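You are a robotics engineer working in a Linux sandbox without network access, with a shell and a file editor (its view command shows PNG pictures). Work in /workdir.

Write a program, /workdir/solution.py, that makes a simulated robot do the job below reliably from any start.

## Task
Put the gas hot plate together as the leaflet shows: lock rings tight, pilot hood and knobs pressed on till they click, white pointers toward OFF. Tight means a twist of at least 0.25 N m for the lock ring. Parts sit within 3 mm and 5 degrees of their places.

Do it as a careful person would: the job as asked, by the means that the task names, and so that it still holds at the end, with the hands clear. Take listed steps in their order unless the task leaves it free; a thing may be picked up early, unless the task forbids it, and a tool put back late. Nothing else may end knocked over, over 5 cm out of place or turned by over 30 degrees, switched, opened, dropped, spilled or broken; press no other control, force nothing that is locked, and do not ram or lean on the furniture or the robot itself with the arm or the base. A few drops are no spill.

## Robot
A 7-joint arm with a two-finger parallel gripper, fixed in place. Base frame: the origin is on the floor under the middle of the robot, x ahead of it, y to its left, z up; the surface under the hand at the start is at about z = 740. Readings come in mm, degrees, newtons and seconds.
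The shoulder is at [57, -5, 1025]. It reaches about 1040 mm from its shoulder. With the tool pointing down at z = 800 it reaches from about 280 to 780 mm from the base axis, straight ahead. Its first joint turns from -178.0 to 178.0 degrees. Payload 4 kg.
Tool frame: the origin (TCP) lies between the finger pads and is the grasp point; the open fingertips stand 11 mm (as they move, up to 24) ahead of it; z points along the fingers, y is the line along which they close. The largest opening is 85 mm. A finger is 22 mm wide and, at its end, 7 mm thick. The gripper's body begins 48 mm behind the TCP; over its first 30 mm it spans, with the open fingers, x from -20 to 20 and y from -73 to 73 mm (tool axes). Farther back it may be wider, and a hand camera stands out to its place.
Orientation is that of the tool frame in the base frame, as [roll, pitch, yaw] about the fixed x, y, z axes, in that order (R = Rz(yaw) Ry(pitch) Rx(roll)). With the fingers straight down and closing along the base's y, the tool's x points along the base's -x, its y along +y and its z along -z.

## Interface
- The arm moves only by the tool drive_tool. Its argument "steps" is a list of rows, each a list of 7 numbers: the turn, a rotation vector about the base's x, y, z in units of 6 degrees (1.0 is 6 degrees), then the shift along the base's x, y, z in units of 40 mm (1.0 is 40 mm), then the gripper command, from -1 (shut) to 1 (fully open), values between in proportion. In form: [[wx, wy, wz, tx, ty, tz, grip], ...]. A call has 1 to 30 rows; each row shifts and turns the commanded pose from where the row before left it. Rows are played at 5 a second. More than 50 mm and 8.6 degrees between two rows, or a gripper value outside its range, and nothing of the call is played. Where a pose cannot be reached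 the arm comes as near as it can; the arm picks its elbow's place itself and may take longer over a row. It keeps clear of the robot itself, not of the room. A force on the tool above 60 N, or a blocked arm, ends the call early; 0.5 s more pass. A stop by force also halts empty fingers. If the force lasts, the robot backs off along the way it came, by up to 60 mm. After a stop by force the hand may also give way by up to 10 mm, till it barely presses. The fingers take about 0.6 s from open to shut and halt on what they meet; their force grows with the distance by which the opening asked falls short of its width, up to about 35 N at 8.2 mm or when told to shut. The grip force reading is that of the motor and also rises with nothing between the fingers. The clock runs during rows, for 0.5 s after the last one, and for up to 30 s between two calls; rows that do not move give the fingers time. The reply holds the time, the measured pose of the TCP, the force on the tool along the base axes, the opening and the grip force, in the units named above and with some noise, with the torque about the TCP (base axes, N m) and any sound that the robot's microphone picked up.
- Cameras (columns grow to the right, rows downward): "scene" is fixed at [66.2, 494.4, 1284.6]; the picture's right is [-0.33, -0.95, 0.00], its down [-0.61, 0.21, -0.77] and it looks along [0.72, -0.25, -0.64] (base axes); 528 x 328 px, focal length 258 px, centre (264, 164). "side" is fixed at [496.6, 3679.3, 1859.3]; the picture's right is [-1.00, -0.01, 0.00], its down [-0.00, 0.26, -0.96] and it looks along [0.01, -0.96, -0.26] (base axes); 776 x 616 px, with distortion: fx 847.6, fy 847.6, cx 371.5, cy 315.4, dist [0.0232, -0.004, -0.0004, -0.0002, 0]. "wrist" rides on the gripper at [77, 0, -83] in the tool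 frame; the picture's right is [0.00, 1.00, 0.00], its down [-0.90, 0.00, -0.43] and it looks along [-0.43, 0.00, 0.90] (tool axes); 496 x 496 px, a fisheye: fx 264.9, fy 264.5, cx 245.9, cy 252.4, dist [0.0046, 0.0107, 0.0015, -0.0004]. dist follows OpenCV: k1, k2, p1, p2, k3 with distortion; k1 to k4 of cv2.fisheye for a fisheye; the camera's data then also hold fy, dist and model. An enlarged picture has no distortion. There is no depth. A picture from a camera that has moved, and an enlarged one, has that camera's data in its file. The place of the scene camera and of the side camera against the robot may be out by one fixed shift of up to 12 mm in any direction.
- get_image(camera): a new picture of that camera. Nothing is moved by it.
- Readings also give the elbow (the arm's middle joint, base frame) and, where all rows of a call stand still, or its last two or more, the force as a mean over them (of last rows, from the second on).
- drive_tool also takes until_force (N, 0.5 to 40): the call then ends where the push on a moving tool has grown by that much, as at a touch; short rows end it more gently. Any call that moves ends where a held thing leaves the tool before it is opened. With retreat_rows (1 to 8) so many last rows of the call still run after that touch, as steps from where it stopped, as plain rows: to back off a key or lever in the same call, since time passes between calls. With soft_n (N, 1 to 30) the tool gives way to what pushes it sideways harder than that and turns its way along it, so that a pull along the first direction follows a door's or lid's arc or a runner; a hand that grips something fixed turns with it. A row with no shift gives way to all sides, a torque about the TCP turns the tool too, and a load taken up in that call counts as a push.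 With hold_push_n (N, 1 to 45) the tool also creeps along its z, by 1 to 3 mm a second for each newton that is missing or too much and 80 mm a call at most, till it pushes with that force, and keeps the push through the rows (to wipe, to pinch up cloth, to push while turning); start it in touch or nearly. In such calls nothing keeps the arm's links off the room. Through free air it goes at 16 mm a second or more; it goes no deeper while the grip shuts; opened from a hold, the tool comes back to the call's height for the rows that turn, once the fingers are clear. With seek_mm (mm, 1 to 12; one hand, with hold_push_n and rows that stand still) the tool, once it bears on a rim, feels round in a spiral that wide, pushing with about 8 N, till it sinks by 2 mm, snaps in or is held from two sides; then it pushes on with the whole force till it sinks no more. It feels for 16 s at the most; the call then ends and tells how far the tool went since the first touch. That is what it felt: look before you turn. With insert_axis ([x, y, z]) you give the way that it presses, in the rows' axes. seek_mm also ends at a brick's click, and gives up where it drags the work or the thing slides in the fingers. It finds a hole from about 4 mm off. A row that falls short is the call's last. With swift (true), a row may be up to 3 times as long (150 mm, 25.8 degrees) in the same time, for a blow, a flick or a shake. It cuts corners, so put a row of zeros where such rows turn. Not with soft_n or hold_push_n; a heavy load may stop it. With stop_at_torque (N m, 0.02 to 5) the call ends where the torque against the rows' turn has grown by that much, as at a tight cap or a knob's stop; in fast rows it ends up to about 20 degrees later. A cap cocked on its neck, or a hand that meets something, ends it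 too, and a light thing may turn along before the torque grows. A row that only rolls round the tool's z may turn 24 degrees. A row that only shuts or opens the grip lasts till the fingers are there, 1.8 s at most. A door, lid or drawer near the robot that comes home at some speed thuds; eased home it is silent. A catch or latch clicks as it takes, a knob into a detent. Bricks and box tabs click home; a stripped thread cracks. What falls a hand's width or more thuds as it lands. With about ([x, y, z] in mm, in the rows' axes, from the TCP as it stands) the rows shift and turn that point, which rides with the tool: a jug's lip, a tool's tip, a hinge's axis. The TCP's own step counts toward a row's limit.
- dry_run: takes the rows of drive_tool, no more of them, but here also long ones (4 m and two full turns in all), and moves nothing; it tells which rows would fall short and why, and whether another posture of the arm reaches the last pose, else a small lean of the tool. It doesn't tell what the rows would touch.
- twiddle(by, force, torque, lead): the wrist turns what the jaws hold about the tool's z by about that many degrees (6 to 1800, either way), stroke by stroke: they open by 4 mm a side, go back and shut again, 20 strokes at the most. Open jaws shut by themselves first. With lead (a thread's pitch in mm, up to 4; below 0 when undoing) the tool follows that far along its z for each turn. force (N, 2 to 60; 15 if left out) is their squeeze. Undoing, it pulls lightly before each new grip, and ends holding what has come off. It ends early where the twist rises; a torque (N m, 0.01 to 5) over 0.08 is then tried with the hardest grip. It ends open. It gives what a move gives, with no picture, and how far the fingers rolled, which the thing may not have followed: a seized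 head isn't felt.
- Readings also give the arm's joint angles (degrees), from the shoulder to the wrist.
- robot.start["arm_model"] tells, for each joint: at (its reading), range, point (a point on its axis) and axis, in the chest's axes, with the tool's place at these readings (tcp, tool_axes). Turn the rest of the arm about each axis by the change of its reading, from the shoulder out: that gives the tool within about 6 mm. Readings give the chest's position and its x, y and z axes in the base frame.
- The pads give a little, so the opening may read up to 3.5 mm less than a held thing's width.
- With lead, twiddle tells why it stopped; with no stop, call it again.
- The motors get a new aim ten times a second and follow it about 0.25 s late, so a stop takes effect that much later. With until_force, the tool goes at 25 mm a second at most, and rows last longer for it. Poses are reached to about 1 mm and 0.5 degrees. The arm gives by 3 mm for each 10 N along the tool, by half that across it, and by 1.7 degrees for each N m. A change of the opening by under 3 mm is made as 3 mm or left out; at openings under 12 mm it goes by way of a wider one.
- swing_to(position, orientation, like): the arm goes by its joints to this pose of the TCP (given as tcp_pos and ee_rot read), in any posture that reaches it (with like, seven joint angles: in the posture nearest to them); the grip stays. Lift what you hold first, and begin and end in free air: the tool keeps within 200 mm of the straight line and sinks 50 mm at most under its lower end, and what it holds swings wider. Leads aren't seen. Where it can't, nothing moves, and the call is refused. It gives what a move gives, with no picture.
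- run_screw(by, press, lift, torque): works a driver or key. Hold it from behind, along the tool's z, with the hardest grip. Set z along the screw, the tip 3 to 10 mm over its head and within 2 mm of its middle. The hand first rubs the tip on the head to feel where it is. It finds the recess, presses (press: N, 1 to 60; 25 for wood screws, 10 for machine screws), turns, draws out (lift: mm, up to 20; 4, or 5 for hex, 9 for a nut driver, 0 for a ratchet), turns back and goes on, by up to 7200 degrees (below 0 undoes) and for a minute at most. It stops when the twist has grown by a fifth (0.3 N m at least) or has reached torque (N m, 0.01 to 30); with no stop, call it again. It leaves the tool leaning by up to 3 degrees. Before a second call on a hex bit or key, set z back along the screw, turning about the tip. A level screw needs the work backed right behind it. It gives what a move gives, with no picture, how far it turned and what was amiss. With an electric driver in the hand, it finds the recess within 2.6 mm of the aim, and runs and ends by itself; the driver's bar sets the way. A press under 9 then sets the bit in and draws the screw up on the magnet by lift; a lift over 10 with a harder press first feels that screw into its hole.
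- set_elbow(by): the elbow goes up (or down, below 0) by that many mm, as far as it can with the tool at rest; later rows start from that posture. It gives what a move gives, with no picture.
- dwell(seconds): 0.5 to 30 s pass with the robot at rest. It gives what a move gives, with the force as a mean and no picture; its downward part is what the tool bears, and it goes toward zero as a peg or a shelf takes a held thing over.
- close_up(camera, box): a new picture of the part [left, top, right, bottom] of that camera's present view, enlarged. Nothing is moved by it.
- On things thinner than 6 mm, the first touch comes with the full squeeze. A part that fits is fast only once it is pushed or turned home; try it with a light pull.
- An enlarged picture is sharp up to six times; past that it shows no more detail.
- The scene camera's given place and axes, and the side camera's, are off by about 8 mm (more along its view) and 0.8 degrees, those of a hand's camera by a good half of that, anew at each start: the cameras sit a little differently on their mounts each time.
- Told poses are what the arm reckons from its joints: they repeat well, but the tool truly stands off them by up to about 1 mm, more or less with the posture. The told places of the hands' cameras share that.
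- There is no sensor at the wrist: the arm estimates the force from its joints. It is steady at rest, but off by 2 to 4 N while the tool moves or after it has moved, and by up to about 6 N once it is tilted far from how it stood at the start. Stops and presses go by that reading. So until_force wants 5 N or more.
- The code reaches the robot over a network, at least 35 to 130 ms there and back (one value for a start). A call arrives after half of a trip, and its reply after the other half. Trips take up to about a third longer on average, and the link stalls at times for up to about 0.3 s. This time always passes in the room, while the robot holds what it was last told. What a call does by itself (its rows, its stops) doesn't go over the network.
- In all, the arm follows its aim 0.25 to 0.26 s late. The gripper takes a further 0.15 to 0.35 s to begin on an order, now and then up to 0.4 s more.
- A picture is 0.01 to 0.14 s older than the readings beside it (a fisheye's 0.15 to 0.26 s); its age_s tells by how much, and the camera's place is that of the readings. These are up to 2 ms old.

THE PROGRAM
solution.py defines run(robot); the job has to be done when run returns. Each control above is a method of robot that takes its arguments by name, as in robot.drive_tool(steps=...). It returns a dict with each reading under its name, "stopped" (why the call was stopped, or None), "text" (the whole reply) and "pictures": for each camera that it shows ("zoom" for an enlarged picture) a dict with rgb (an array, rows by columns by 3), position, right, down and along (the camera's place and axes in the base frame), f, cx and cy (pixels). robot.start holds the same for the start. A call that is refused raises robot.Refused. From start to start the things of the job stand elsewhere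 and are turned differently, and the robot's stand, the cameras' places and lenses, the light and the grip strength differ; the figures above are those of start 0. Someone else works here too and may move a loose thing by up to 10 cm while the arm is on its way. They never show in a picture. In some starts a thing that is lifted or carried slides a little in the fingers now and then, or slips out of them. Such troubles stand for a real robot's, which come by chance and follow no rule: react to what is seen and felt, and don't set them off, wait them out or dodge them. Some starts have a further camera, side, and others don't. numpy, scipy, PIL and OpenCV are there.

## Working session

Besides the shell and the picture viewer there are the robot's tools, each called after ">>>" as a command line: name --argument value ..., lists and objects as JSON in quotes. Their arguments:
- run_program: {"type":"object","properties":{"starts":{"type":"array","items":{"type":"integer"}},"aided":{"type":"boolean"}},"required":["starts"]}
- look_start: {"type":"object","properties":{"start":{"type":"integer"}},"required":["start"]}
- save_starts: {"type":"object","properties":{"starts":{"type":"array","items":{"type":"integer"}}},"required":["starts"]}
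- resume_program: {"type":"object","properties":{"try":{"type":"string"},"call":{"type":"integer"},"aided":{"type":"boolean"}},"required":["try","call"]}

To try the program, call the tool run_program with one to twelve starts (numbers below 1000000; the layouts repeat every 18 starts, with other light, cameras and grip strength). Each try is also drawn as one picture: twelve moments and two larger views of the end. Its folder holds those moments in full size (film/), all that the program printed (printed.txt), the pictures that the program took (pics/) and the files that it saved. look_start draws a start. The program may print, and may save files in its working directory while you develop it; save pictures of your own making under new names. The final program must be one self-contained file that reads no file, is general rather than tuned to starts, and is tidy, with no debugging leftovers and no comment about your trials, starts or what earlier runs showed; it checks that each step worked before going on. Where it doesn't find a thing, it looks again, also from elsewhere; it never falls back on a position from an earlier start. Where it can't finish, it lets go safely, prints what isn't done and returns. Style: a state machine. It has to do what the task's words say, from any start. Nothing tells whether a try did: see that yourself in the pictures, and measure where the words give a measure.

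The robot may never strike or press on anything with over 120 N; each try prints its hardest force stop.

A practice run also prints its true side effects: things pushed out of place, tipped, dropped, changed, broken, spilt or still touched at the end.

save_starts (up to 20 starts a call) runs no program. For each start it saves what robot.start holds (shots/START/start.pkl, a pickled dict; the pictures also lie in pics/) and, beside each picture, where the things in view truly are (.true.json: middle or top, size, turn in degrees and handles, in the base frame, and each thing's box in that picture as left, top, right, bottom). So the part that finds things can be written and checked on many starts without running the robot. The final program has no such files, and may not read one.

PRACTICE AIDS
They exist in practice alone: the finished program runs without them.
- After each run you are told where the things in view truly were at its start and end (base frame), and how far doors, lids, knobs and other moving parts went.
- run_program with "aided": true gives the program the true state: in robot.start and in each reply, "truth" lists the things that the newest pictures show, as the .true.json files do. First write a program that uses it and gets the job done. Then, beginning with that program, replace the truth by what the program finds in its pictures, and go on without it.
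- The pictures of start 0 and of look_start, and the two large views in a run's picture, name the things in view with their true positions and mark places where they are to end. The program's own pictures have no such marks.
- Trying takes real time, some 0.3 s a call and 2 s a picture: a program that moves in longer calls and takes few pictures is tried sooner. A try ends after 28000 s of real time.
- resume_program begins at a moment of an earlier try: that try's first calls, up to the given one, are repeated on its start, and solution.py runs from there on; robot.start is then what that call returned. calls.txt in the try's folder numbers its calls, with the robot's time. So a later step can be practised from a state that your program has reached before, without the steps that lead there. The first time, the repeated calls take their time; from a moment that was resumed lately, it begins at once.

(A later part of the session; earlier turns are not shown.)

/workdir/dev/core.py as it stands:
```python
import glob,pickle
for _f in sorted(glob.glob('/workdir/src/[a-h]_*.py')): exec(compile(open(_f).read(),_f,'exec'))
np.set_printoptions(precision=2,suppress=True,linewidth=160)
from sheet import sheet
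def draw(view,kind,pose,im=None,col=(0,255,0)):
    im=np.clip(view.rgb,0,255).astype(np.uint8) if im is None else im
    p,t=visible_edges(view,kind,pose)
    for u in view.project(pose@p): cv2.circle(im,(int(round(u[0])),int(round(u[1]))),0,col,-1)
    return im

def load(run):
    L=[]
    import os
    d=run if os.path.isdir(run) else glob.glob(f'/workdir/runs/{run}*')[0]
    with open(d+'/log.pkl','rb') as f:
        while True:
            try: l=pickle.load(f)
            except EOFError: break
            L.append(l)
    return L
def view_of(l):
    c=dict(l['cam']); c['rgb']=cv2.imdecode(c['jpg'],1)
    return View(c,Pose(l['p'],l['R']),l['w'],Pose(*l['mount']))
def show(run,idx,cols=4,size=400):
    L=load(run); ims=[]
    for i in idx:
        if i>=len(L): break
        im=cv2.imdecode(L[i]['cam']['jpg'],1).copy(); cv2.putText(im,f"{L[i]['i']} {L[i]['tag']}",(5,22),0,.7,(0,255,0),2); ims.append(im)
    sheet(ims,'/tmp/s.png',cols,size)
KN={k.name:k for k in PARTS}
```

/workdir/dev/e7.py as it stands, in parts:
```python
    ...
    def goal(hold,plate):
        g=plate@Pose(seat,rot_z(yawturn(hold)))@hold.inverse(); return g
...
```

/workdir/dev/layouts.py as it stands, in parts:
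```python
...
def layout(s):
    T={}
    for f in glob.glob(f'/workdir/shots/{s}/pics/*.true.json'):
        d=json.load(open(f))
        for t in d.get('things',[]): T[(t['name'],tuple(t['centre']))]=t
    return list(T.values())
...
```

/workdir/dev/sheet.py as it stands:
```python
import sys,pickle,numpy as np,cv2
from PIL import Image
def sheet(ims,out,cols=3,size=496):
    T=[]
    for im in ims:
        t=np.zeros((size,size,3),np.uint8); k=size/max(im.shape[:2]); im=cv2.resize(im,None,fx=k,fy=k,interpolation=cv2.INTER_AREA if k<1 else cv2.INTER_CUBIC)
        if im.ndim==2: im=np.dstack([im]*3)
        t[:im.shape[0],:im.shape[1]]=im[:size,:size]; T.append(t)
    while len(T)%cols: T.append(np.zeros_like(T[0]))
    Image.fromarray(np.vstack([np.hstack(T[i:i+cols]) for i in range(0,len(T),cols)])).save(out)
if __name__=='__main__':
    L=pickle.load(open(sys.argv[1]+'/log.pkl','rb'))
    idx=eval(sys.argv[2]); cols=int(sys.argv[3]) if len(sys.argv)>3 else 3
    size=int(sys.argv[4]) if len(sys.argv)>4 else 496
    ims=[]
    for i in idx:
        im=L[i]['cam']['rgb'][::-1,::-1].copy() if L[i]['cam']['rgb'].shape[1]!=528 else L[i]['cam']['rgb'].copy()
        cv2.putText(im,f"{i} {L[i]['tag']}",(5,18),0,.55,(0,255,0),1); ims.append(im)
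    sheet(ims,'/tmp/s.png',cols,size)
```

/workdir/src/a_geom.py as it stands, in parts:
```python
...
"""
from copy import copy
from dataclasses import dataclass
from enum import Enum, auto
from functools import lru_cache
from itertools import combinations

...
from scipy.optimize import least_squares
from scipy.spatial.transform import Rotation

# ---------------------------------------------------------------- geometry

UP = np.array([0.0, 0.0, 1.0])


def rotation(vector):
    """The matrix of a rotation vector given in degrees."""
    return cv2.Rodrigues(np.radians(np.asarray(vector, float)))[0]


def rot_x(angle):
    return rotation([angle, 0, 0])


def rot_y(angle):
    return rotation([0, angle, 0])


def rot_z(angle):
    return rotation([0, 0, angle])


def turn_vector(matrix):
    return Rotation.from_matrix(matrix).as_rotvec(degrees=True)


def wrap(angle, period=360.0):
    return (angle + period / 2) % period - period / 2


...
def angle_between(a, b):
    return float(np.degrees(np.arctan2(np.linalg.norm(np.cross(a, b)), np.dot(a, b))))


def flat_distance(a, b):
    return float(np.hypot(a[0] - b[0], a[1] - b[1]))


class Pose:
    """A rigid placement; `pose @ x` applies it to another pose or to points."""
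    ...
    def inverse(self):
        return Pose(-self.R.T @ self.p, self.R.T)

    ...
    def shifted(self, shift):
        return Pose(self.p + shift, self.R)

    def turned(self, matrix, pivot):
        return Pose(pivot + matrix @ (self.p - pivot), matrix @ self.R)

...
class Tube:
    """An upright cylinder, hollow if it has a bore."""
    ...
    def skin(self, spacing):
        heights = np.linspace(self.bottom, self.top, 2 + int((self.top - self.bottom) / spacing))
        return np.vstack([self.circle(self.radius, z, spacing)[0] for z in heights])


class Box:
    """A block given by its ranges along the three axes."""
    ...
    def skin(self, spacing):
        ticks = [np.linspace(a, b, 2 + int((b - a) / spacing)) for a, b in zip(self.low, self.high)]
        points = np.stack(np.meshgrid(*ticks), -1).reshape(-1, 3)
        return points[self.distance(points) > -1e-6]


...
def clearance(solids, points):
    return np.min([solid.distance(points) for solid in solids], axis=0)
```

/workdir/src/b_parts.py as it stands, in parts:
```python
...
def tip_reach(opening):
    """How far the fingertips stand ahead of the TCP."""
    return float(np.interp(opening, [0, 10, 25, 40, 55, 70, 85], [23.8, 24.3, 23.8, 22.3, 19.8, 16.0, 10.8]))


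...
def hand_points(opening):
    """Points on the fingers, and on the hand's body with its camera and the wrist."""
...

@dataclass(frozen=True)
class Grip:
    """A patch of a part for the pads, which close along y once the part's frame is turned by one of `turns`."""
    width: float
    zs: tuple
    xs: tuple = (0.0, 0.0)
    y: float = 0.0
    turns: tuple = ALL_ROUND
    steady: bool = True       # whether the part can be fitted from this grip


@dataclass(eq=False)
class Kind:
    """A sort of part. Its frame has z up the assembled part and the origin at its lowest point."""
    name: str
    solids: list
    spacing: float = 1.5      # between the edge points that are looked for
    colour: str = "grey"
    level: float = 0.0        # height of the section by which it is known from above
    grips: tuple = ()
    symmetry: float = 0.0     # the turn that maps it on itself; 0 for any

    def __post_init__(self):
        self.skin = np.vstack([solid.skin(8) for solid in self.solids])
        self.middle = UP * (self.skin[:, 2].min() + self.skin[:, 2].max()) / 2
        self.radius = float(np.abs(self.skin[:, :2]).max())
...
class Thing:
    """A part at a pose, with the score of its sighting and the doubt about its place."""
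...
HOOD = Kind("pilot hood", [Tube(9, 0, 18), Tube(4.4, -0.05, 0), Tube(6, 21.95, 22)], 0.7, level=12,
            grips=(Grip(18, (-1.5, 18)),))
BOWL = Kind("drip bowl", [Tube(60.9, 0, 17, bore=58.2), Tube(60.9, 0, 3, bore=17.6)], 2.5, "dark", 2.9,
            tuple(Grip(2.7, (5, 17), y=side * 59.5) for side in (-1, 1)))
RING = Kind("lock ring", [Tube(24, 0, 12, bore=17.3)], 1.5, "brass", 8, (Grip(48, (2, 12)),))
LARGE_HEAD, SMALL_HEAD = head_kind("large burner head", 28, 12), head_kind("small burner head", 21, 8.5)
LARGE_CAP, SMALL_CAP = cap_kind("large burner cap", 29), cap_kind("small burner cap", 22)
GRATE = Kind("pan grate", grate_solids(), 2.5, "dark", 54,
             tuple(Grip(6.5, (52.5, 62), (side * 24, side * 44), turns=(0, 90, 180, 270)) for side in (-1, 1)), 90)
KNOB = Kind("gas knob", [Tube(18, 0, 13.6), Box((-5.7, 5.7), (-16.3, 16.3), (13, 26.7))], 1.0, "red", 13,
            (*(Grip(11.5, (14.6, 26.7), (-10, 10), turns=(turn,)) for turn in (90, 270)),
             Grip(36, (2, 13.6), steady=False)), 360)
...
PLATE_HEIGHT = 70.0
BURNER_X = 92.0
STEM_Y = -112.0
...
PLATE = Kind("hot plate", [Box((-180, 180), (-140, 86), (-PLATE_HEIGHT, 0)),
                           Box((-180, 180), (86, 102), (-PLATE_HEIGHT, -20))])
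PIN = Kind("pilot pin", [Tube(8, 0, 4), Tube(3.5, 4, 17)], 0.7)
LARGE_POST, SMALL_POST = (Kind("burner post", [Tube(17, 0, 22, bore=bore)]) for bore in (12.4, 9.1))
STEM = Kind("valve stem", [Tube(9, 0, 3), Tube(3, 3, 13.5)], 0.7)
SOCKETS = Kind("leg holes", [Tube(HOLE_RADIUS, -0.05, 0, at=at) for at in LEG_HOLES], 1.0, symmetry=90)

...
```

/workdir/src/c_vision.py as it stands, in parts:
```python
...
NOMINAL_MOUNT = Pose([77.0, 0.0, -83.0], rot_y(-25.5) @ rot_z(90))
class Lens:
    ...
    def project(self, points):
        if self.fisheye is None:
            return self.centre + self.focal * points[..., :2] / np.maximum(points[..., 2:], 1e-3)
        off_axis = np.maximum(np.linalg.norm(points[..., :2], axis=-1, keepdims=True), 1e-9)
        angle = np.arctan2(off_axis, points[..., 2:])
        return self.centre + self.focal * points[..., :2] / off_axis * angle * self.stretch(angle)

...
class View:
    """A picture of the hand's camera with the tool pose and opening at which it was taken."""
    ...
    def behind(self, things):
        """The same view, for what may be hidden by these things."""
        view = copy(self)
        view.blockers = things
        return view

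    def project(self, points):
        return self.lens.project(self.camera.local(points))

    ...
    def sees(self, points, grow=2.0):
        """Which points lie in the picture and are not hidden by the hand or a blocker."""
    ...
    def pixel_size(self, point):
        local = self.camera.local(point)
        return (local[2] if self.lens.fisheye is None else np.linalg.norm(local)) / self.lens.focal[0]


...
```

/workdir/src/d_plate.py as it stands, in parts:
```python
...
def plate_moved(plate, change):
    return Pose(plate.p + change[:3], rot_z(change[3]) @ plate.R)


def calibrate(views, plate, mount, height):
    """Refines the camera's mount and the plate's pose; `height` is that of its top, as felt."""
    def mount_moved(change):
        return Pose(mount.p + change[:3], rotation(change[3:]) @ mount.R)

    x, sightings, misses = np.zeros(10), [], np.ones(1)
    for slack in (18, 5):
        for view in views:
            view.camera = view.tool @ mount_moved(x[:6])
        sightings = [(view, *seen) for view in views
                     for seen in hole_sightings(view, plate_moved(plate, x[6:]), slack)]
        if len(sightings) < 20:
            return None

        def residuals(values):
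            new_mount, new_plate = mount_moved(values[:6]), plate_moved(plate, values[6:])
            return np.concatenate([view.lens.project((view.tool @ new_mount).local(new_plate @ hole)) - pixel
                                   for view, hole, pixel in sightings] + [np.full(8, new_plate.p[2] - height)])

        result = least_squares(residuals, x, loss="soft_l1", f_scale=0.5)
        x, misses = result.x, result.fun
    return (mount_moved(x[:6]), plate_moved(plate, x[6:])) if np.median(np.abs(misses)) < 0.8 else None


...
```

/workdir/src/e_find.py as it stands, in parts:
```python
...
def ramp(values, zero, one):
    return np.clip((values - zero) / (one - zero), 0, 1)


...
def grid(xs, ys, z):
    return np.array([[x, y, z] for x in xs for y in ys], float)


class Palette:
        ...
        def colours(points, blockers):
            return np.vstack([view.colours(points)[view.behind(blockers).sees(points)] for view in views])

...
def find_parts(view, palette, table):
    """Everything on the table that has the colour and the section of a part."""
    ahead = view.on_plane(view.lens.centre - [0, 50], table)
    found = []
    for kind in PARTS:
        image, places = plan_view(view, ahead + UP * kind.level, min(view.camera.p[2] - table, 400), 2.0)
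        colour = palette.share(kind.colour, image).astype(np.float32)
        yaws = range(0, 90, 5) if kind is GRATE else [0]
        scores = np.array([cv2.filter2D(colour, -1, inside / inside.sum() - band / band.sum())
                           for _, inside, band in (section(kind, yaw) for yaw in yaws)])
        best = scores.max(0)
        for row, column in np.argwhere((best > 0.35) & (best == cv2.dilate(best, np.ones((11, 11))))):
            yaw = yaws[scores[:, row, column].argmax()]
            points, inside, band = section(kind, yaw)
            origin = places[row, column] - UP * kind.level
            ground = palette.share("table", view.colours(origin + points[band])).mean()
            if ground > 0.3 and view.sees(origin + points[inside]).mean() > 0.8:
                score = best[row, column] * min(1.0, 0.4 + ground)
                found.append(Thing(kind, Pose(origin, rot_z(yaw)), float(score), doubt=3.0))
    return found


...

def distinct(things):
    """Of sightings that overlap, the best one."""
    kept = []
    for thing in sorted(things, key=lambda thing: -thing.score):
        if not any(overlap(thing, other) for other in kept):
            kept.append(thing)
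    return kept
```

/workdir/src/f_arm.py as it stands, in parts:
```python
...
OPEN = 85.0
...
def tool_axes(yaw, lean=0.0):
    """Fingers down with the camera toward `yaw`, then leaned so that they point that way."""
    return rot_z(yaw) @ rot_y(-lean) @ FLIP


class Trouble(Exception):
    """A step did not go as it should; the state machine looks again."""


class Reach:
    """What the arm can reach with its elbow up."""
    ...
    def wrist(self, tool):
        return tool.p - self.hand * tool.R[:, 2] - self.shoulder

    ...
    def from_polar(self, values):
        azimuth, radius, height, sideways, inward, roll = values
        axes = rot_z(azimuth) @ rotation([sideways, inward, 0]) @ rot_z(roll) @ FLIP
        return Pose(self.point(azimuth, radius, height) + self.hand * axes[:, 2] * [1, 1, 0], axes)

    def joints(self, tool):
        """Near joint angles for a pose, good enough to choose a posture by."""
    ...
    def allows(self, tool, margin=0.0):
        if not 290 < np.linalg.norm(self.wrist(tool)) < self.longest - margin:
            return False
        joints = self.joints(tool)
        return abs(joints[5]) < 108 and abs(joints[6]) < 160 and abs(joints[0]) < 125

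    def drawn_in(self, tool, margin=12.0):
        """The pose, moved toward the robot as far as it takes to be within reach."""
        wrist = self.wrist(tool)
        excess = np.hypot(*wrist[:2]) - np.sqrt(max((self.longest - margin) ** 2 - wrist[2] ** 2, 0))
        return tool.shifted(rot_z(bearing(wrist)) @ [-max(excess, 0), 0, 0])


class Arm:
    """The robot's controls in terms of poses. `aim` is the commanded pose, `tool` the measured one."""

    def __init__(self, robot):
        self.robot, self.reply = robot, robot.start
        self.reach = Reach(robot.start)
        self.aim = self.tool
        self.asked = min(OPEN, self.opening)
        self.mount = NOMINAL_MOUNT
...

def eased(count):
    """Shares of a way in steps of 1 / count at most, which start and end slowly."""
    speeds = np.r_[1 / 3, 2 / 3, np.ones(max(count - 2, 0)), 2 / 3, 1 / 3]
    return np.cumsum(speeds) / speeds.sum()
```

View /tmp/s.png

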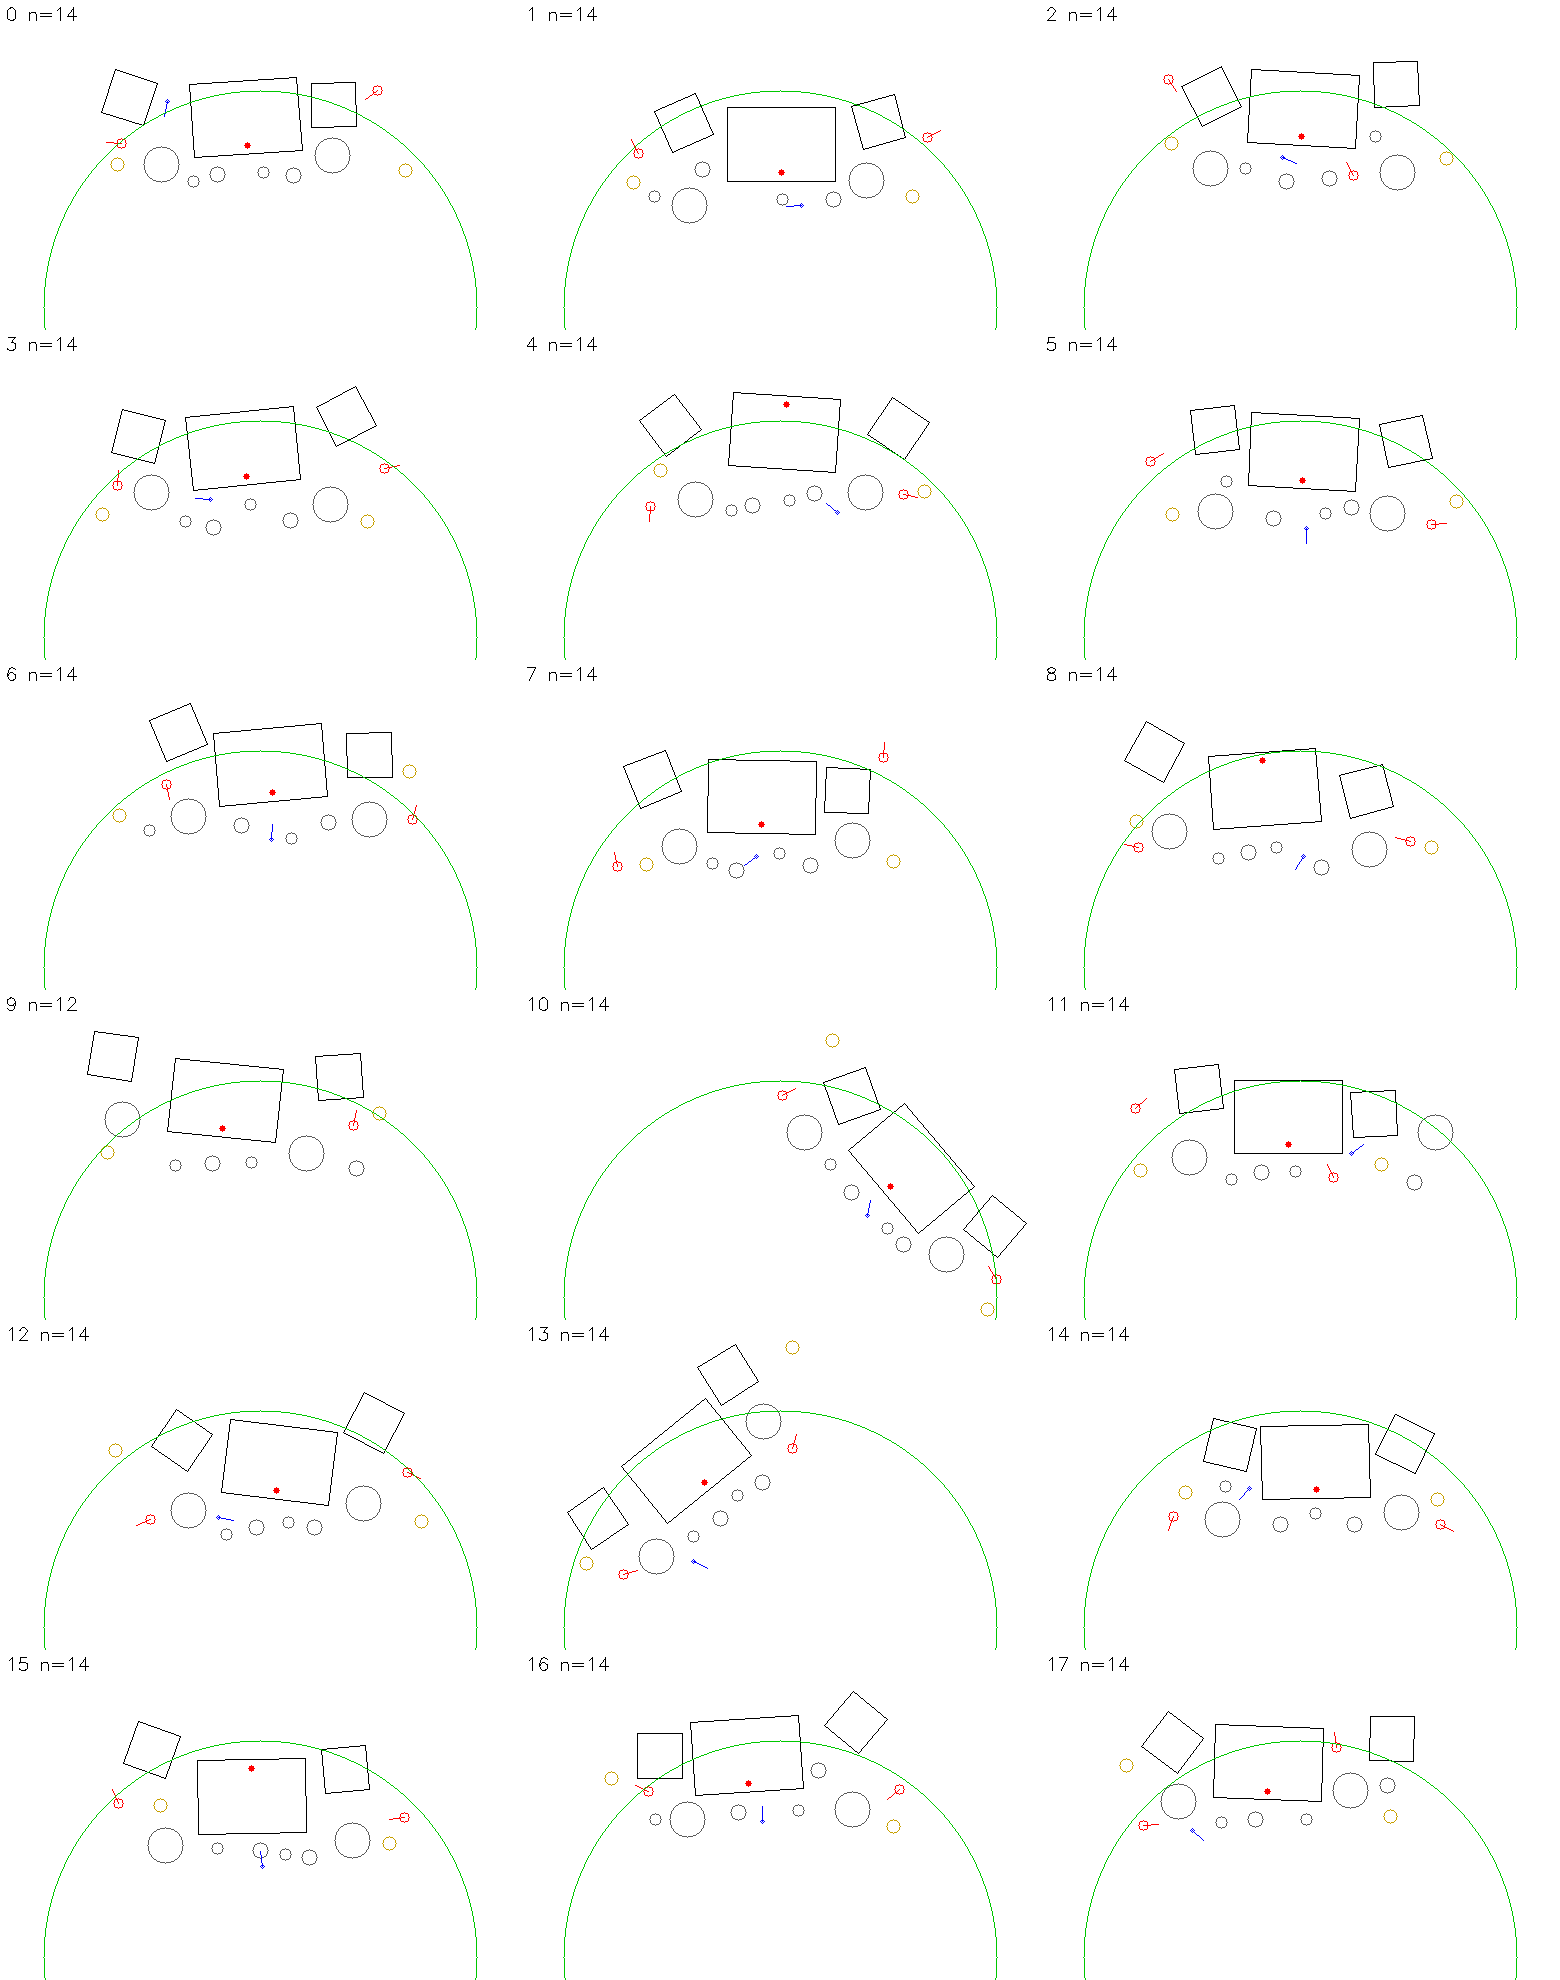

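```bash
cd /workdir && python3 - <<'E'
import re
p='src/b_parts.py'; s=open(p).read()
s=s.replace('''SOCKETS = Kind("leg holes"''','''LEAFLET_ROOM = Kind("room for the leaflet", [Box((-260, 260), (0, 160), (0, 300))])
SOCKETS = Kind("leg holes"''')
s=s[:s.index('@dataclass(frozen=True)\nclass Step')]+'''@dataclass(frozen=True)
class Step:
    """A part and where it goes: onto a socket at `place`, which it meets `entry` above its seat."""
    kind: Kind
    socket: Kind
    place: tuple
    seat: float               # above the socket's origin
    entry: float
    slack: float = 2.0        # how far above its seat it may come to rest before it is made fast
    clicks: bool = False


def leaflet_steps():
    """The large burner is the left one as seen from the knobs."""
    burners = (-BURNER_X, LARGE_POST, LARGE_HEAD, LARGE_CAP), (BURNER_X, SMALL_POST, SMALL_HEAD, SMALL_CAP)
    return [Step(HOOD, PIN, (0, 0, 0), 4, 13, 7, clicks=True),
            *(Step(BOWL, post, (x, 0, 0), 0, 22) for x, post, _, _ in burners),
            *(Step(RING, post, (x, 0, 0), 3, 19, 13) for x, post, _, _ in burners),
            *(Step(head, post, (x, 0, 0), 10, 12) for x, post, head, _ in burners),
            *(Step(cap, head, (x, 0, 10), 17, 7) for x, _, head, cap in burners),
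            *(Step(GRATE, SOCKETS, (x, 0, 0), -8, 8) for x, *_ in burners),
            *(Step(KNOB, STEM, (x, STEM_Y, 0), 3.5, 10, 6, clicks=True) for x, *_ in burners)]


'''
open(p,'w').write(s)

p='src/a_geom.py'; s=open(p).read()
s=s.replace('from itertools import combinations','from itertools import combinations, combinations_with_replacement, product')
s=s.replace('from copy import copy\n','from collections import Counter\nfrom copy import copy\n')
open(p,'w').write(s)

p='src/d_plate.py'; s=open(p).read()
s=s.replace('''def calibrate(views, plate, mount, height):
    """Refines the camera's mount and the plate's pose; `height` is that of its top, as felt."""''','''def calibrate(views, plate, mount, trust):
    """Refines the camera's mount and the plate's pose; `trust` weighs the height that is given for it."""''')
s=s.replace("[np.full(8, new_plate.p[2] - height)])","[np.full(8, trust * values[8])])")
s=s.replace('''        if len(sightings) < 20:
            return None
''','''        if len(sightings) < 20:
            raise Trouble("too few of the plate's holes show")
''')
s=s.replace('''    return (mount_moved(x[:6]), plate_moved(plate, x[6:])) if np.median(np.abs(misses)) < 0.8 else None
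''','''    if np.median(np.abs(misses)) > 0.8:
        raise Trouble("the pictures of the plate do not agree")
    for view in views:
        view.camera = view.tool @ mount_moved(x[:6])
    return mount_moved(x[:6]), plate_moved(plate, x[6:])
''')
open(p,'w').write(s)

p='src/f_arm.py'; s=open(p).read()
s=s.replace('''class Trouble(Exception):
    """A step did not go as it should; the state machine looks again."""


''','')
s=s[:s.index('class Arm:')]+'''def eased(count):
    """Shares of a way in steps of 1 / count at most, which start and end slowly."""
    speeds = np.r_[1 / 3, 2 / 3, np.ones(max(count - 2, 0)), 2 / 3, 1 / 3]
    return np.cumsum(speeds) / speeds.sum()


class Arm:
    """The robot's controls in terms of poses. `aim` is the commanded pose, `tool` the measured one."""

    def __init__(self, robot):
        self.robot, self.reply = robot, robot.start
        self.reach = Reach(robot.start)
        self.aim = self.tool
        self.asked = min(OPEN, self.opening)
        self.mount = NOMINAL_MOUNT
        self.lens = None
        self.still = True
        self.heard = ""

    @property
    def tool(self):
        return Pose(self.reply["tcp_pos"], Rotation.from_euler("xyz", self.reply["ee_rot"], degrees=True).as_matrix())

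    @property
    def opening(self):
        return float(self.reply["width"])

    @property
    def polar(self):
        """The aim in polar terms, with the roll on the side on which the last joint stands."""
        values, last = self.reach.polar(self.aim), self.reply["joint angles"][6]
        return np.r_[values[:5], last + wrap(values[5] - last)]

    @property
    def contorted(self):
        return abs(self.reply["joint angles"][2]) > 60

    def call(self, control, **arguments):
        try:
            self.reply = getattr(self.robot, control)(**arguments)
        except self.robot.Refused as refusal:
            self.aim = self.tool
            raise Trouble(f"{control} was refused ({refusal})")
        self.heard += self.reply["text"]
        self.still = control == "dwell"
        return self.reply["stopped"]

    def play(self, poses, **options):
        """Drives through the poses; returns why it was stopped, or None."""
        for first in range(0, len(poses), 30):
            rows, before = [], self.aim
            for pose in poses[first:first + 30]:
                row = [*turn_vector(pose.R @ self.aim.R.T) / 6, *(pose.p - self.aim.p) / 40, self.asked / 42.5 - 1]
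                rows.append([float(value) for value in row])
                self.aim = pose
            stopped = self.call("drive_tool", steps=rows, **options)
            way = self.aim.p - before.p
            if stopped and "row's line" in stopped:
                share = (self.tool.p - before.p) @ way / max(way @ way, 1e-9)
                self.aim = Pose(before.p + share * way, self.aim.R)
            elif stopped:
                self.aim = self.tool
            if stopped:
                return stopped
        return None

    def straight(self, goal, shares):
        turn = turn_vector(goal.R @ self.aim.R.T)
        return [Pose(self.aim.p + s * (goal.p - self.aim.p), rotation(s * turn) @ self.aim.R) for s in shares]

    def rows_to(self, goal, step):
        return int(np.ceil(max(np.linalg.norm(goal.p - self.aim.p) / step,
                               np.linalg.norm(turn_vector(goal.R @ self.aim.R.T)) / 5, 1)))

    def arrive(self, goal, stopped):
        if stopped or np.linalg.norm(self.tool.p - goal.p) > 6:
            self.aim = self.tool
            raise Trouble(stopped or "the arm fell short")

    def move(self, goal, step=25.0):
        """A straight move through free air."""
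        count = self.rows_to(goal, step)
        self.arrive(goal, self.play(self.straight(goal, eased(count) if count > 1 else [1])))

    def feel(self, goal, step, force):
        """A straight move that ends at a touch; returns whether there was one."""
        shares = np.linspace(0, 1, self.rows_to(goal, step) + 1)[1:]
        stopped = self.play(self.straight(goal, shares), until_force=force)
        if stopped and "row's line" not in stopped:
            raise Trouble(stopped)
        return bool(stopped)

    def settle(self, goal):
        """A move after which the measured place is corrected across the table."""
        self.move(goal)
        for _ in range(3):
            miss = (goal.p - self.tool.p) * [1, 1, 0]
            if np.linalg.norm(miss) > 0.25:
                self.move(self.aim.shifted(miss))

    def arc(self, goal):
        """A move through free air around the robot that keeps the last joint off its stops."""
        start, end = self.polar, self.reach.polar(goal)
        probes = [self.reach.from_polar(start + s * (end - start)) for s in np.linspace(0, 1, 21)]
        pace = max(max(np.linalg.norm(b.p - a.p) / 34, np.linalg.norm(turn_vector(b.R @ a.R.T)) / 7.5)
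                   for a, b in zip(probes, probes[1:]))
        path = [self.reach.from_polar(start + s * (end - start)) for s in eased(int(20 * pace) + 1)]
        self.arrive(goal, self.play([self.reach.drawn_in(pose, 0) for pose in path]))

    def swing(self, goal):
        """A move by the joints into the plain posture; it needs much free air."""
        euler = Rotation.from_matrix(goal.R).as_euler("xyz", degrees=True)
        stopped = self.call("swing_to", position=goal.p.tolist(), orientation=euler.tolist(),
                            like=self.reach.joints(goal).tolist())
        self.aim = goal
        self.arrive(goal, stopped)

    def grip(self, opening):
        self.asked = float(np.clip(opening, 0, OPEN))
        self.play([self.aim])

    def rest(self):
        if not self.still:
            self.call("dwell", seconds=0.5)

    def aimed_at(self, point, distance, axes):
        """The pose with these axes from which the camera sees the point above the fingers."""
        sight = axes @ self.mount.R @ rot_x(9) @ UP
        return Pose(point - distance * sight - axes @ self.mount.p, axes)

    def picture(self, control, name, **arguments):
        reply = getattr(self.robot, control)(camera="wrist", **arguments)
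        return View(reply["pictures"][name], self.tool, self.opening, self.mount)

    def look(self):
        self.rest()
        view = self.picture("get_image", "wrist")
        self.lens = view.lens
        return view

    def zoom(self, points, margin):
        """An enlarged picture of the points and what lies within `margin` of them."""
        self.rest()
        local = (self.tool @ self.mount).local(points)
        pixels = self.lens.project(np.vstack([local + margin * side * axis for side in (-1, 1) for axis in np.eye(3)]))
        size = 2 * self.lens.centre.mean()
        low, high = np.clip(pixels.min(0), 0, size - 40), np.clip(pixels.max(0), 40, size - 4)
        return self.picture("close_up", "zoom", box=[int(v) for v in (*low, *np.maximum(high, low + 30))])


'''
open(p,'w').write(s)

p='src/a_geom.py'; s=open(p).read()
s=s.replace('''from scipy.spatial.transform import Rotation

''','''from scipy.spatial.transform import Rotation


class Trouble(Exception):
    """A step did not go as it should; the state machine looks again."""


''')
open(p,'w').write(s)
E
grep -h -o "stopped[^q]*\|the push[^q]*" runs/011_start19/trace.txt | cut -c1-260 | sort | uniq -c | sort -rn | head -8; grep -h "left the tool\|snap" runs/011_start19/trace.txt runs/008_start1/trace.txt | cut -c1-420; grep -h -m3 "twiddle" runs/008_start1/trace.txt | cut -c1-520; awk '{print}' runs/008_start1/trace.txt | grep -o "q \[.*" | awk 'NR%25==1'
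```

```text
     27 stopped in row 7: the force on the tool changed by as much as was asked; the commanded pose now lies on the row's line, as far along as the tool got 
      4 stopped: the jaws are shut, and hold nothing 
      4 stopped in row 8: the force on the tool changed by as much as was asked; the commanded pose now lies on the row's line, as far along as the tool got 
      3 stopped in row 11: the force on the tool changed by as much as was asked; the commanded pose now lies on the row's line, as far along as the tool got 
      2 stopped: the twist at the wrist rose to the tor
      2 stopped in row 16: the force on the tool changed by as much as was asked; the commanded pose now lies on the row's line, as far along as the tool got 
      1 stopped in row 9: the force on the tool changed by as much as was asked; the commanded pose now lies on the row's line, as far along as the tool got 
      1 stopped in row 6: the force on the tool changed by as much as was asked; the commanded pose now lies on the row's line, as far along as the tool got 
#36 drive_tool 18  62.9 [402.9, -81.4, 899.8] [-178.7, 34.0, -82.3] F [-2.0, 0.4, 0.1] T [-0.35, -0.24, -0.24] w 0.0 23.8 heard: thud stopped in row 1: the held thing left the tool; the commanded pose is now the measured one q [-27.4, 31.9, 11.6, 104.6, -31.4, 72.7, -26.9]
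#313 drive_tool 11 {'until_force': 32} 619.1 [509.5, 88.8, 838.1] [-179.9, 1.5, -1.7] F [-3.7, -0.8, 16.5] T [0.09, 0.41, 0.02] w 35.4 34.6 heard: snap q [11.8, 35.2, 1.5, 99.5, -1.8, 46.8, -11.0]
#117 twiddle  {'by': 720, 'force': 15, 'torque': 0.35, 'lead': 2} 224.8 [620.8, 88.7, 840.0] [179.6, 0.2, -171.3] F [0.9, -0.2, -0.3] T [0.06, 0.14, -0.07] w 70.7 0.2 mean force: [0.87, -0.2, -0.29] fingers rolled: 720.0 strokes: 5 q [32.0, 52.0, 46.0, 77.9, -38.8, 66.1, -152.8]
#119 twiddle  {'by': 720, 'force': 15, 'torque': 0.35, 'lead': 2} 276.1 [620.4, 88.6, 838.8] [-179.5, 0.1, -11.1] F [0.9, 0.3, -2.0] T [0.14, 0.13, 0.03] w 70.7 0.1 mean force: [0.99, 0.23, -1.96] fingers rolled: 370.0 strokes: 5 stopped: the twist at the wrist rose to the torque asked for q [10.7, 45.8, 4.0, 76.8, -4.0, 57.4, -16.9]
#145 twiddle  {'by': 720, 'force': 15, 'torque': 0.35, 'lead': 2} 359.6 [620.5, -95.4, 839.9] [179.7, 0.5, 170.7] F [-0.4, -0.3, -0.9] T [-0.05, -0.1, -0.09] w 70.7 0.0 mean force: [-0.13, -0.56, -0.94] fingers rolled: 720.0 strokes: 5 q [13.2, 51.7, 45.4, 78.1, -38.3, 65.5, -152.4]
q [-0.4, 25.9, 0.2, 83.5, -0.1, 55.7, 0.1]
q [-28.6, 42.7, 10.7, 107.6, -36.0, 62.5, -19.5]
q [41.8, 47.2, 57.9, 92.0, -43.6, 64.5, -54.1]
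q [57.7, 53.0, 21.6, 50.6, -17.4, 78.9, 8.7]
q [-43.8, 53.3, 12.1, 77.5, -12.8, 50.8, 9.3]
q [-22.9, 32.0, 5.5, 113.8, -5.4, 34.4, 5.5]
q [-9.3, 44.9, 1.6, 75.3, -2.1, 60.0, 2.1]
q [-1.6, 26.2, -0.3, 120.3, 0.5, 33.5, -0.1]
q [26.6, 54.9, -3.2, 40.3, 2.4, 85.0, -5.6]
q [-9.7, 35.9, 1.0, 78.4, -0.7, 65.4, 10.8]
```

```bash
cd /workdir && grep -h "hold nothing" runs/011_start19/trace.txt | cut -c1-60 | head -2; cat > src/g_plan.py <<'E'
# ---------------------------------------------------------------- what stands where

FAR = 30.0                    # gaps wider than this are all alike


class Scene:
    """The plate, the parts fitted to it and the loose ones."""

    def __init__(self, plate, palette, robot):
        self.plate, self.palette = plate, palette
        self.table = plate.p[2] - PLATE_HEIGHT
        self.body = Thing(PLATE, plate)
        middle = plate @ Pose([0, -19, -PLATE_HEIGHT], rot_z(0 if plate.local(robot)[1] < 0 else 180))
        self.leaflet = Thing(LEAFLET_ROOM, middle @ Pose([0, 165, 0], rot_x(-22)))
        self.fitted = [Thing(step.socket, plate @ Pose(step.place)) for step in leaflet_steps()
                       if step.kind in (HOOD, BOWL, KNOB)]
        self.loose = []

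    def gap(self, points, ignore=None):
        """The least distance from the points to the table or a thing."""
        least = min(FAR, points[:, 2].min() - self.table)
        for thing in (self.body, self.leaflet, *self.fitted, *self.loose):
            near = points[np.linalg.norm(points - thing.middle, axis=1) < thing.kind.extent + FAR]
            if len(near) and thing is not ignore:
                least = min(least, clearance(thing.kind.solids, thing.pose.local(near)).min() - thing.doubt)
        return least

    def of_kind(self, kind):
        return [thing for thing in self.loose if thing.kind is kind]

    def beside_plate(self, thing):
        x, y, _ = self.leaflet.pose.local(thing.middle)
        return clearance(PLATE.solids, self.plate.local(thing.middle)) > 5 and (abs(x) > 240 or y < -10)

    def gone(self, view, thing):
        """Whether the view shows bare table where the thing was."""
        points = thing.pose @ thing.kind.skin[thing.kind.skin[:, 2] >= thing.kind.level]
        points += 0.15 * (thing.middle - points) * (thing.kind.radius < 50)
        shown = view.sees(points)
        return (shown.mean() > 0.7 and view.pixel_size(thing.middle) < 2
                and self.palette.share("table", view.colours(points[shown])).mean() > 0.75)

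    def update(self, view):
        """Takes in what a picture shows of the loose parts."""
        view = view.behind([self.body])
        seen = [thing for thing in find_parts(view, self.palette, self.table) if self.beside_plate(thing)]
        known = [thing for thing in self.loose if not self.gone(view, thing)]
        self.loose = distinct(seen + known, lambda thing: thing.score + 0.15 * (thing in seen))


# ---------------------------------------------------------------- planning grasps and ways

SPARE = 16.0                  # by how much the jaws open wider than a part
PITCHES = sorted(range(-180, 180, 5), key=abs)
PAD_SPOTS = np.array([[x, 0, z] for x in range(-10, 11) for z in np.arange(-22, 4, 0.5)])


def grasp(thing, grip, turn, pitch):
    """The tool pose whose pads cover most of a grip's patch, and the share that they cover."""
    frame, axes = thing.pose @ Pose(R=rot_z(turn)), tool_axes(0, pitch)
    centre = np.array([np.mean(grip.xs), grip.y, np.mean(grip.zs)])
    patch = (grid(np.unique(np.linspace(*grip.xs, 5)), [grip.y], 0)[:, None]
             + np.outer(np.linspace(*grip.zs, 8), UP)).reshape(-1, 3)
    on_pad = PAD_SPOTS[:, None] + (patch - centre) @ axes
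    cover = ramp(np.minimum(11 - np.abs(on_pad[..., 0]), -on_pad[..., 2]), -1, 2).mean(1)
    corners = centre + (np.array([[-11, 0, 0], [11, 0, 0]]) - PAD_SPOTS[:, None]) @ axes.T
    floor = (thing.pose @ thing.kind.skin)[:, 2].min() + 1.5
    cover *= np.all((corners[..., 2] > grip.zs[0] - 0.3) & ((frame @ corners)[..., 2] > floor), axis=1)
    best = np.argmax(cover - 0.003 * np.abs(PAD_SPOTS[:, 0]))
    return frame @ Pose(centre - axes @ (PAD_SPOTS[best] + tip_reach(grip.width) * UP), axes), cover[best]


@dataclass
class Plan:
    """How to hold a part (`hold` is its pose in the tool frame) and where to put it."""
    cost: float = np.inf
    grip: Grip = None
    hold: Pose = None
    target: Pose = None


class Planner:
    """Chooses tool poses that the arm reaches with ease and that keep the hand clear."""

    def __init__(self, scene, reach):
        self.scene, self.reach = scene, reach
        self.failed = []

    def strain(self, tool):
        lean = angle_between(-UP, tool.R[:, 2])
        if lean > 66 or not (self.reach.allows(tool, 3) and self.reach.allows(tool.shifted(22 * UP))):
            return np.inf
        *_, sideways, _, roll = self.reach.polar(tool)
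        stretch = ramp(self.reach.longest - np.linalg.norm(self.reach.wrist(tool)), 35, 0)
        repeats = sum(np.linalg.norm(tool.p - pose.p) < 25
                      and np.linalg.norm(turn_vector(tool.R @ pose.R.T)) < 18 for pose in self.failed)
        return (lean / 20) ** 2 + (sideways / 30) ** 2 + (roll / 110) ** 4 + 2 * stretch ** 2 + 3 * repeats

    def crowding(self, tool, opening, part=None):
        fingers, body = (tool @ points for points in hand_points(round(opening)))
        body_gap = self.scene.gap(body)
        finger_gap = self.scene.gap(fingers + UP, part) if body_gap > 7 else 0
        return np.inf if finger_gap < 1.5 else 3 * ramp(body_gap, 20, 7) + 3 * ramp(finger_gap, 2.5, 1.5)

    def easiest(self, tools, opening, part=None, bound=np.inf):
        """The cost and the index of the best of the poses; the index is None if none is below the bound."""
        strains, best = [self.strain(tool) for tool in tools], None
        for index in np.argsort(strains):
            if strains[index] >= bound:
                break
            cost = strains[index] + self.crowding(tools[index], opening, part)
            if cost < bound:
                bound, best = cost, index
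        return bound, best

    def carry(self, part, grips, targets):
        """The best way to take a part and to put it at one of the targets."""
        best = Plan()
        for pitch, grip in product(PITCHES, grips):
            turns = [turn for turn in grip.turns
                     if (axes := part.pose.R @ rot_z(turn) @ tool_axes(0, pitch))[2, 2] < -0.4
                     and abs(axes[2, 1]) < 0.1 and (angle_between(-UP, axes[:, 2]) / 20) ** 2 < best.cost]
            tools, covers = zip(*(grasp(part, grip, turn, pitch) for turn in turns)) if turns else ((), [0])
            if min(covers) < 0.3:
                continue
            cost = 4 * (1 - min(covers)) + 2 * (not grip.steady)
            taking, pick = self.easiest(tools, grip.width + SPARE, part, best.cost - cost)
            if pick is not None:
                hold = tools[pick].inverse() @ part.pose
                putting, put = self.easiest([target @ hold.inverse() for target in targets],
                                            grip.width + SPARE, part, best.cost - cost - taking)
                if put is not None:
                    best = Plan(cost + taking + putting, grip, hold, targets[put])
        return best

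    def seats(self, step):
        return [self.scene.plate @ Pose(step.place + step.seat * UP, rot_z(turn)) for turn in step.kind.turns]

    def fitting(self, part, step):
        return self.carry(part, [grip for grip in part.kind.grips if grip.steady], self.seats(step))

    def rests(self, part, spots):
        """For each free spot on the table, the roomiest first, the part's poses there."""
        low = (part.pose @ part.kind.skin)[:, 2].min()
        height = self.scene.table + part.middle[2] - low
        ring = Tube(part.kind.extent + 35, 0, 0).skin(12) * [[[1, 1, 1]], [[0.5, 0.5, 1]], [[0, 0, 1]]]
        rooms = [self.scene.gap(np.vstack([ring.reshape(-1, 3) + [*spot[:2], self.scene.table + 12]]), part)
                 - abs(flat_distance(spot, self.reach.shoulder) - 540) / 50 for spot in spots]
        for index in np.argsort(rooms)[::-1][:12]:
            middle = np.array([*spots[index][:2], height])
            if self.scene.gap(part.pose @ part.kind.skin + middle - part.middle + 12 * UP, part) > 8:
                yield [part.pose.shifted(middle - part.middle).turned(rot_z(turn), middle)
                       for turn in range(0, 360, 30)]

    def detour(self, part, step, spots):
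        """A way to put the part down where it can be taken anew and fitted."""
        others, self.scene.loose = self.scene.loose, [thing for thing in self.scene.loose if thing is not part]
        try:
            for poses in self.rests(part, spots):
                costs = np.array([self.fitting(Thing(part.kind, pose), step).cost for pose in poses])
                plan = self.carry(part, part.kind.grips, [pose for pose, cost in zip(poses, costs)
                                                          if cost < costs.min() + 3])
                if plan.grip:
                    return plan
            return Plan()
        finally:
            self.scene.loose = others

    def crossing(self, start, goal, opening, load):
        """Poses that lead from above the start to above the goal, clear of all that is or may be put there."""
        points = np.vstack([*hand_points(round(opening)), load])
        first, last = start, self.reach.polar(goal)
        for rise, inward in product(range(0, 300, 15), (0, 110)):
            stations = np.array([first, (first + last) / 2 - [0, inward, 0, 0, 0, 0], last])
            stations[:, 2] = max(first[2], last[2]) + rise
            way = [self.reach.drawn_in(self.reach.from_polar(a + share * (b - a)))
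                   for a, b in zip(stations, stations[1:]) for share in np.linspace(0, 1, 9)]
            if (all((pose @ points)[:, 2].min() > self.scene.plate.p[2] + 8 for pose in way)
                    and all(self.scene.gap(pose @ points) > 14 for pose in way)):
                return [way[0], way[9], way[-1]] if inward else [way[0], way[-1]]
        raise Trouble("no clear way was found")


E
python3 - <<'E'
p='/workdir/src/e_find.py'; s=open(p).read()
s=s.replace('''(best > 0.35)''','''(best > 0.55)''')
s=s.replace('''            if ground > 0.3 and view.sees(origin + points[inside]).mean() > 0.8:
                score = best[row, column] * min(1.0, 0.4 + ground)
                found.append(Thing(kind, Pose(origin, rot_z(yaw)), float(score), doubt=3.0))
''','''            score = float(best[row, column] * min(1.0, 0.3 + ground))
            if score > 0.55 and view.sees(origin + points[inside]).mean() > 0.8:
                found.append(Thing(kind, Pose(origin, rot_z(yaw)), score, doubt=3.0))
''')
s=s.replace('''def distinct(things):
    """Of sightings that overlap, the best one."""
    kept = []
    for thing in sorted(things, key=lambda thing: -thing.score):''','''def distinct(things, merit):
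    """Of sightings that overlap, the best one."""
    kept = []
    for thing in sorted(things, key=merit, reverse=True):''')
s+='''def lying(kind, middle, yaw):
    """The pose of a part on its side, its foot toward `yaw`."""
    return Pose(middle, rot_z(yaw) @ rot_y(-90)) @ Pose(-kind.middle)


'''
open(p,'w').write(s)
E
cat > dev/tplan.py <<'E'
import sys; sys.path.insert(0,'/workdir/dev')
from core import *
from layouts import layout
import time
def setup(s):
    L=layout(s)
    if s==9:
        T={(t['name'],tuple(t['centre'])):t for l in load('010_start9') for t in l['truth']}; L=list(T.values())
    st=pickle.load(open(f'/workdir/shots/{s}/start.pkl','rb')); reach=Reach(st)
    t=[t for t in L if t['name']=='gas hot plate'][0]; R=rot_z(t['yaw']); plate=Pose(np.array([*t['centre'][:2],810])+R@[0,19,0],R)
    sc=Scene(plate,None,reach.shoulder)
    for t in L:
        if t['name'] in KN:
            k=KN[t['name']]; sc.loose.append(Thing(k,lying(k,[*t['centre'][:2],749],t['yaw']) if k is HOOD else Pose([*t['centre'][:2],740],rot_z(t['yaw'])),1,3))
    return sc,reach
def desc(reach,tool): p=reach.polar(tool); return f'({p[3]:.0f},{p[4]:.0f},{p[5]:.0f})'
if __name__=='__main__':
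  for s in eval(sys.argv[1]):
    sc,reach=setup(s); P=Planner(sc,reach); out=[]; t0=time.time()
    spots=[(a.middle+b.middle)/2 for a,b in combinations_with_replacement(sc.loose,2)]
    for step in leaflet_steps():
        part=min(sc.of_kind(step.kind),key=lambda t:flat_distance(t.middle,sc.plate@step.place)); part.doubt=0; txt=step.kind.name.split()[-1]
        plan=P.fitting(part,step)
        if not plan.grip:
            plan=P.detour(part,step,spots)
            if not plan.grip: out.append(txt+' FAIL'); sc.loose.remove(part); continue
            txt+=f' ASIDE{plan.cost:.0f}'+desc(reach,part.pose@plan.hold.inverse())+desc(reach,plan.target@plan.hold.inverse()); part.pose=plan.target; plan=P.fitting(part,step)
        a,b=part.pose@plan.hold.inverse(),plan.target@plan.hold.inverse(); sc.loose.remove(part)
        way=P.crossing(reach.polar(a.shifted(UP*45)),b.shifted(UP*(step.entry+30)),plan.grip.width,plan.hold@step.kind.skin)
        sc.fitted.append(Thing(step.kind,plan.target))
        if plan.cost>float(sys.argv[2]) or 'ASIDE' in txt or len(way)>2: out.append(f'{txt} {plan.cost:.1f}'+desc(reach,a)+desc(reach,b)+f'z{way[0].p[2]:.0f}'+'*'*(len(way)-2))
    print(s,f'{time.time()-t0:.0f}s',' | '.join(out),flush=True)
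E
timeout 550 python3 dev/tplan.py "[0,1,4]" 0
```

```text
#224 twiddle  {'by': 720, 'force': 15, 'torque': 0.35, 'lead
#226 twiddle  {'by': 720, 'force': 15, 'torque': 0.35, 'lead
0 18s hood FAIL | bowl 1.1(0,-0,7)(0,-0,1)z891 | bowl 1.1(0,-0,-7)(0,-0,-2)z891 | ring 0.4(0,-0,-15)(0,-0,7)z885 | ring 0.4(0,-0,-1)(0,-0,-7)z885 | head 0.3(0,-0,-2)(0,-0,7)z893 | head 0.3(0,-0,3)(0,-0,-7)z895 | cap 0.6(0,-0,-2)(0,-0,7)z900 | cap 0.6(0,-0,-5)(0,-0,-7)z903 | grate 5.1(15,-13,48)(-4,-20,-11)z934* | grate 0.8(0,-0,22)(0,-0,8)z931 | knob 1.3(4,-3,49)(-1,-5,-11)z893* | knob 10.4(-9,-18,152)(-3,20,8)z894*
1 3s hood 17.5(26,23,-48)(-25,-49,-28)z878 | bowl 1.1(0,-0,-5)(0,-0,0)z891 | bowl 1.1(0,-0,-5)(0,-0,1)z891 | ring 0.4(0,-0,-11)(0,-0,6)z885 | ring 0.4(0,-0,6)(0,-0,-5)z885 | head 0.3(0,-0,20)(0,-0,6)z893 | head 0.3(0,-0,-2)(0,-0,-5)z895 | cap 0.6(0,-0,24)(0,-0,6)z900 | cap 0.6(0,-0,4)(0,-0,-5)z903 | grate 0.8(0,-0,-5)(0,-0,-9)z946 | grate 0.8(0,-0,45)(0,-0,10)z931 | knob 0.9(0,-0,-17)(0,-0,-11)z892* | knob 1.7(-4,-9,-22)(2,-10,14)z894*
4 4s hood 18.4(30,4,-82)(-5,-60,-5)z877 | bowl 1.1(0,-0,-7)(0,-0,-5)z891 | bowl 1.1(0,-0,-3)(0,-0,-1)z891 | ring 0.4(0,-0,4)(0,-0,5)z885 | ring 0.4(0,-0,-18)(0,-0,4)z885 | head 0.3(0,-0,-5)(0,-0,5)z893 | head 0.3(0,-0,1)(0,-0,4)z895 | cap 0.6(0,-0,-5)(0,-0,5)z900 | cap 0.6(0,-0,-3)(0,-0,4)z903 | grate 2.4(-1,-10,-5)(1,-10,6)z948 | grate 2.3(2,-10,11)(-2,-10,-12)z948 | knob 6.0(13,8,123)(1,-15,5)z924 | knob 4.8(-12,-9,-54)(-3,-15,-10)z924
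```

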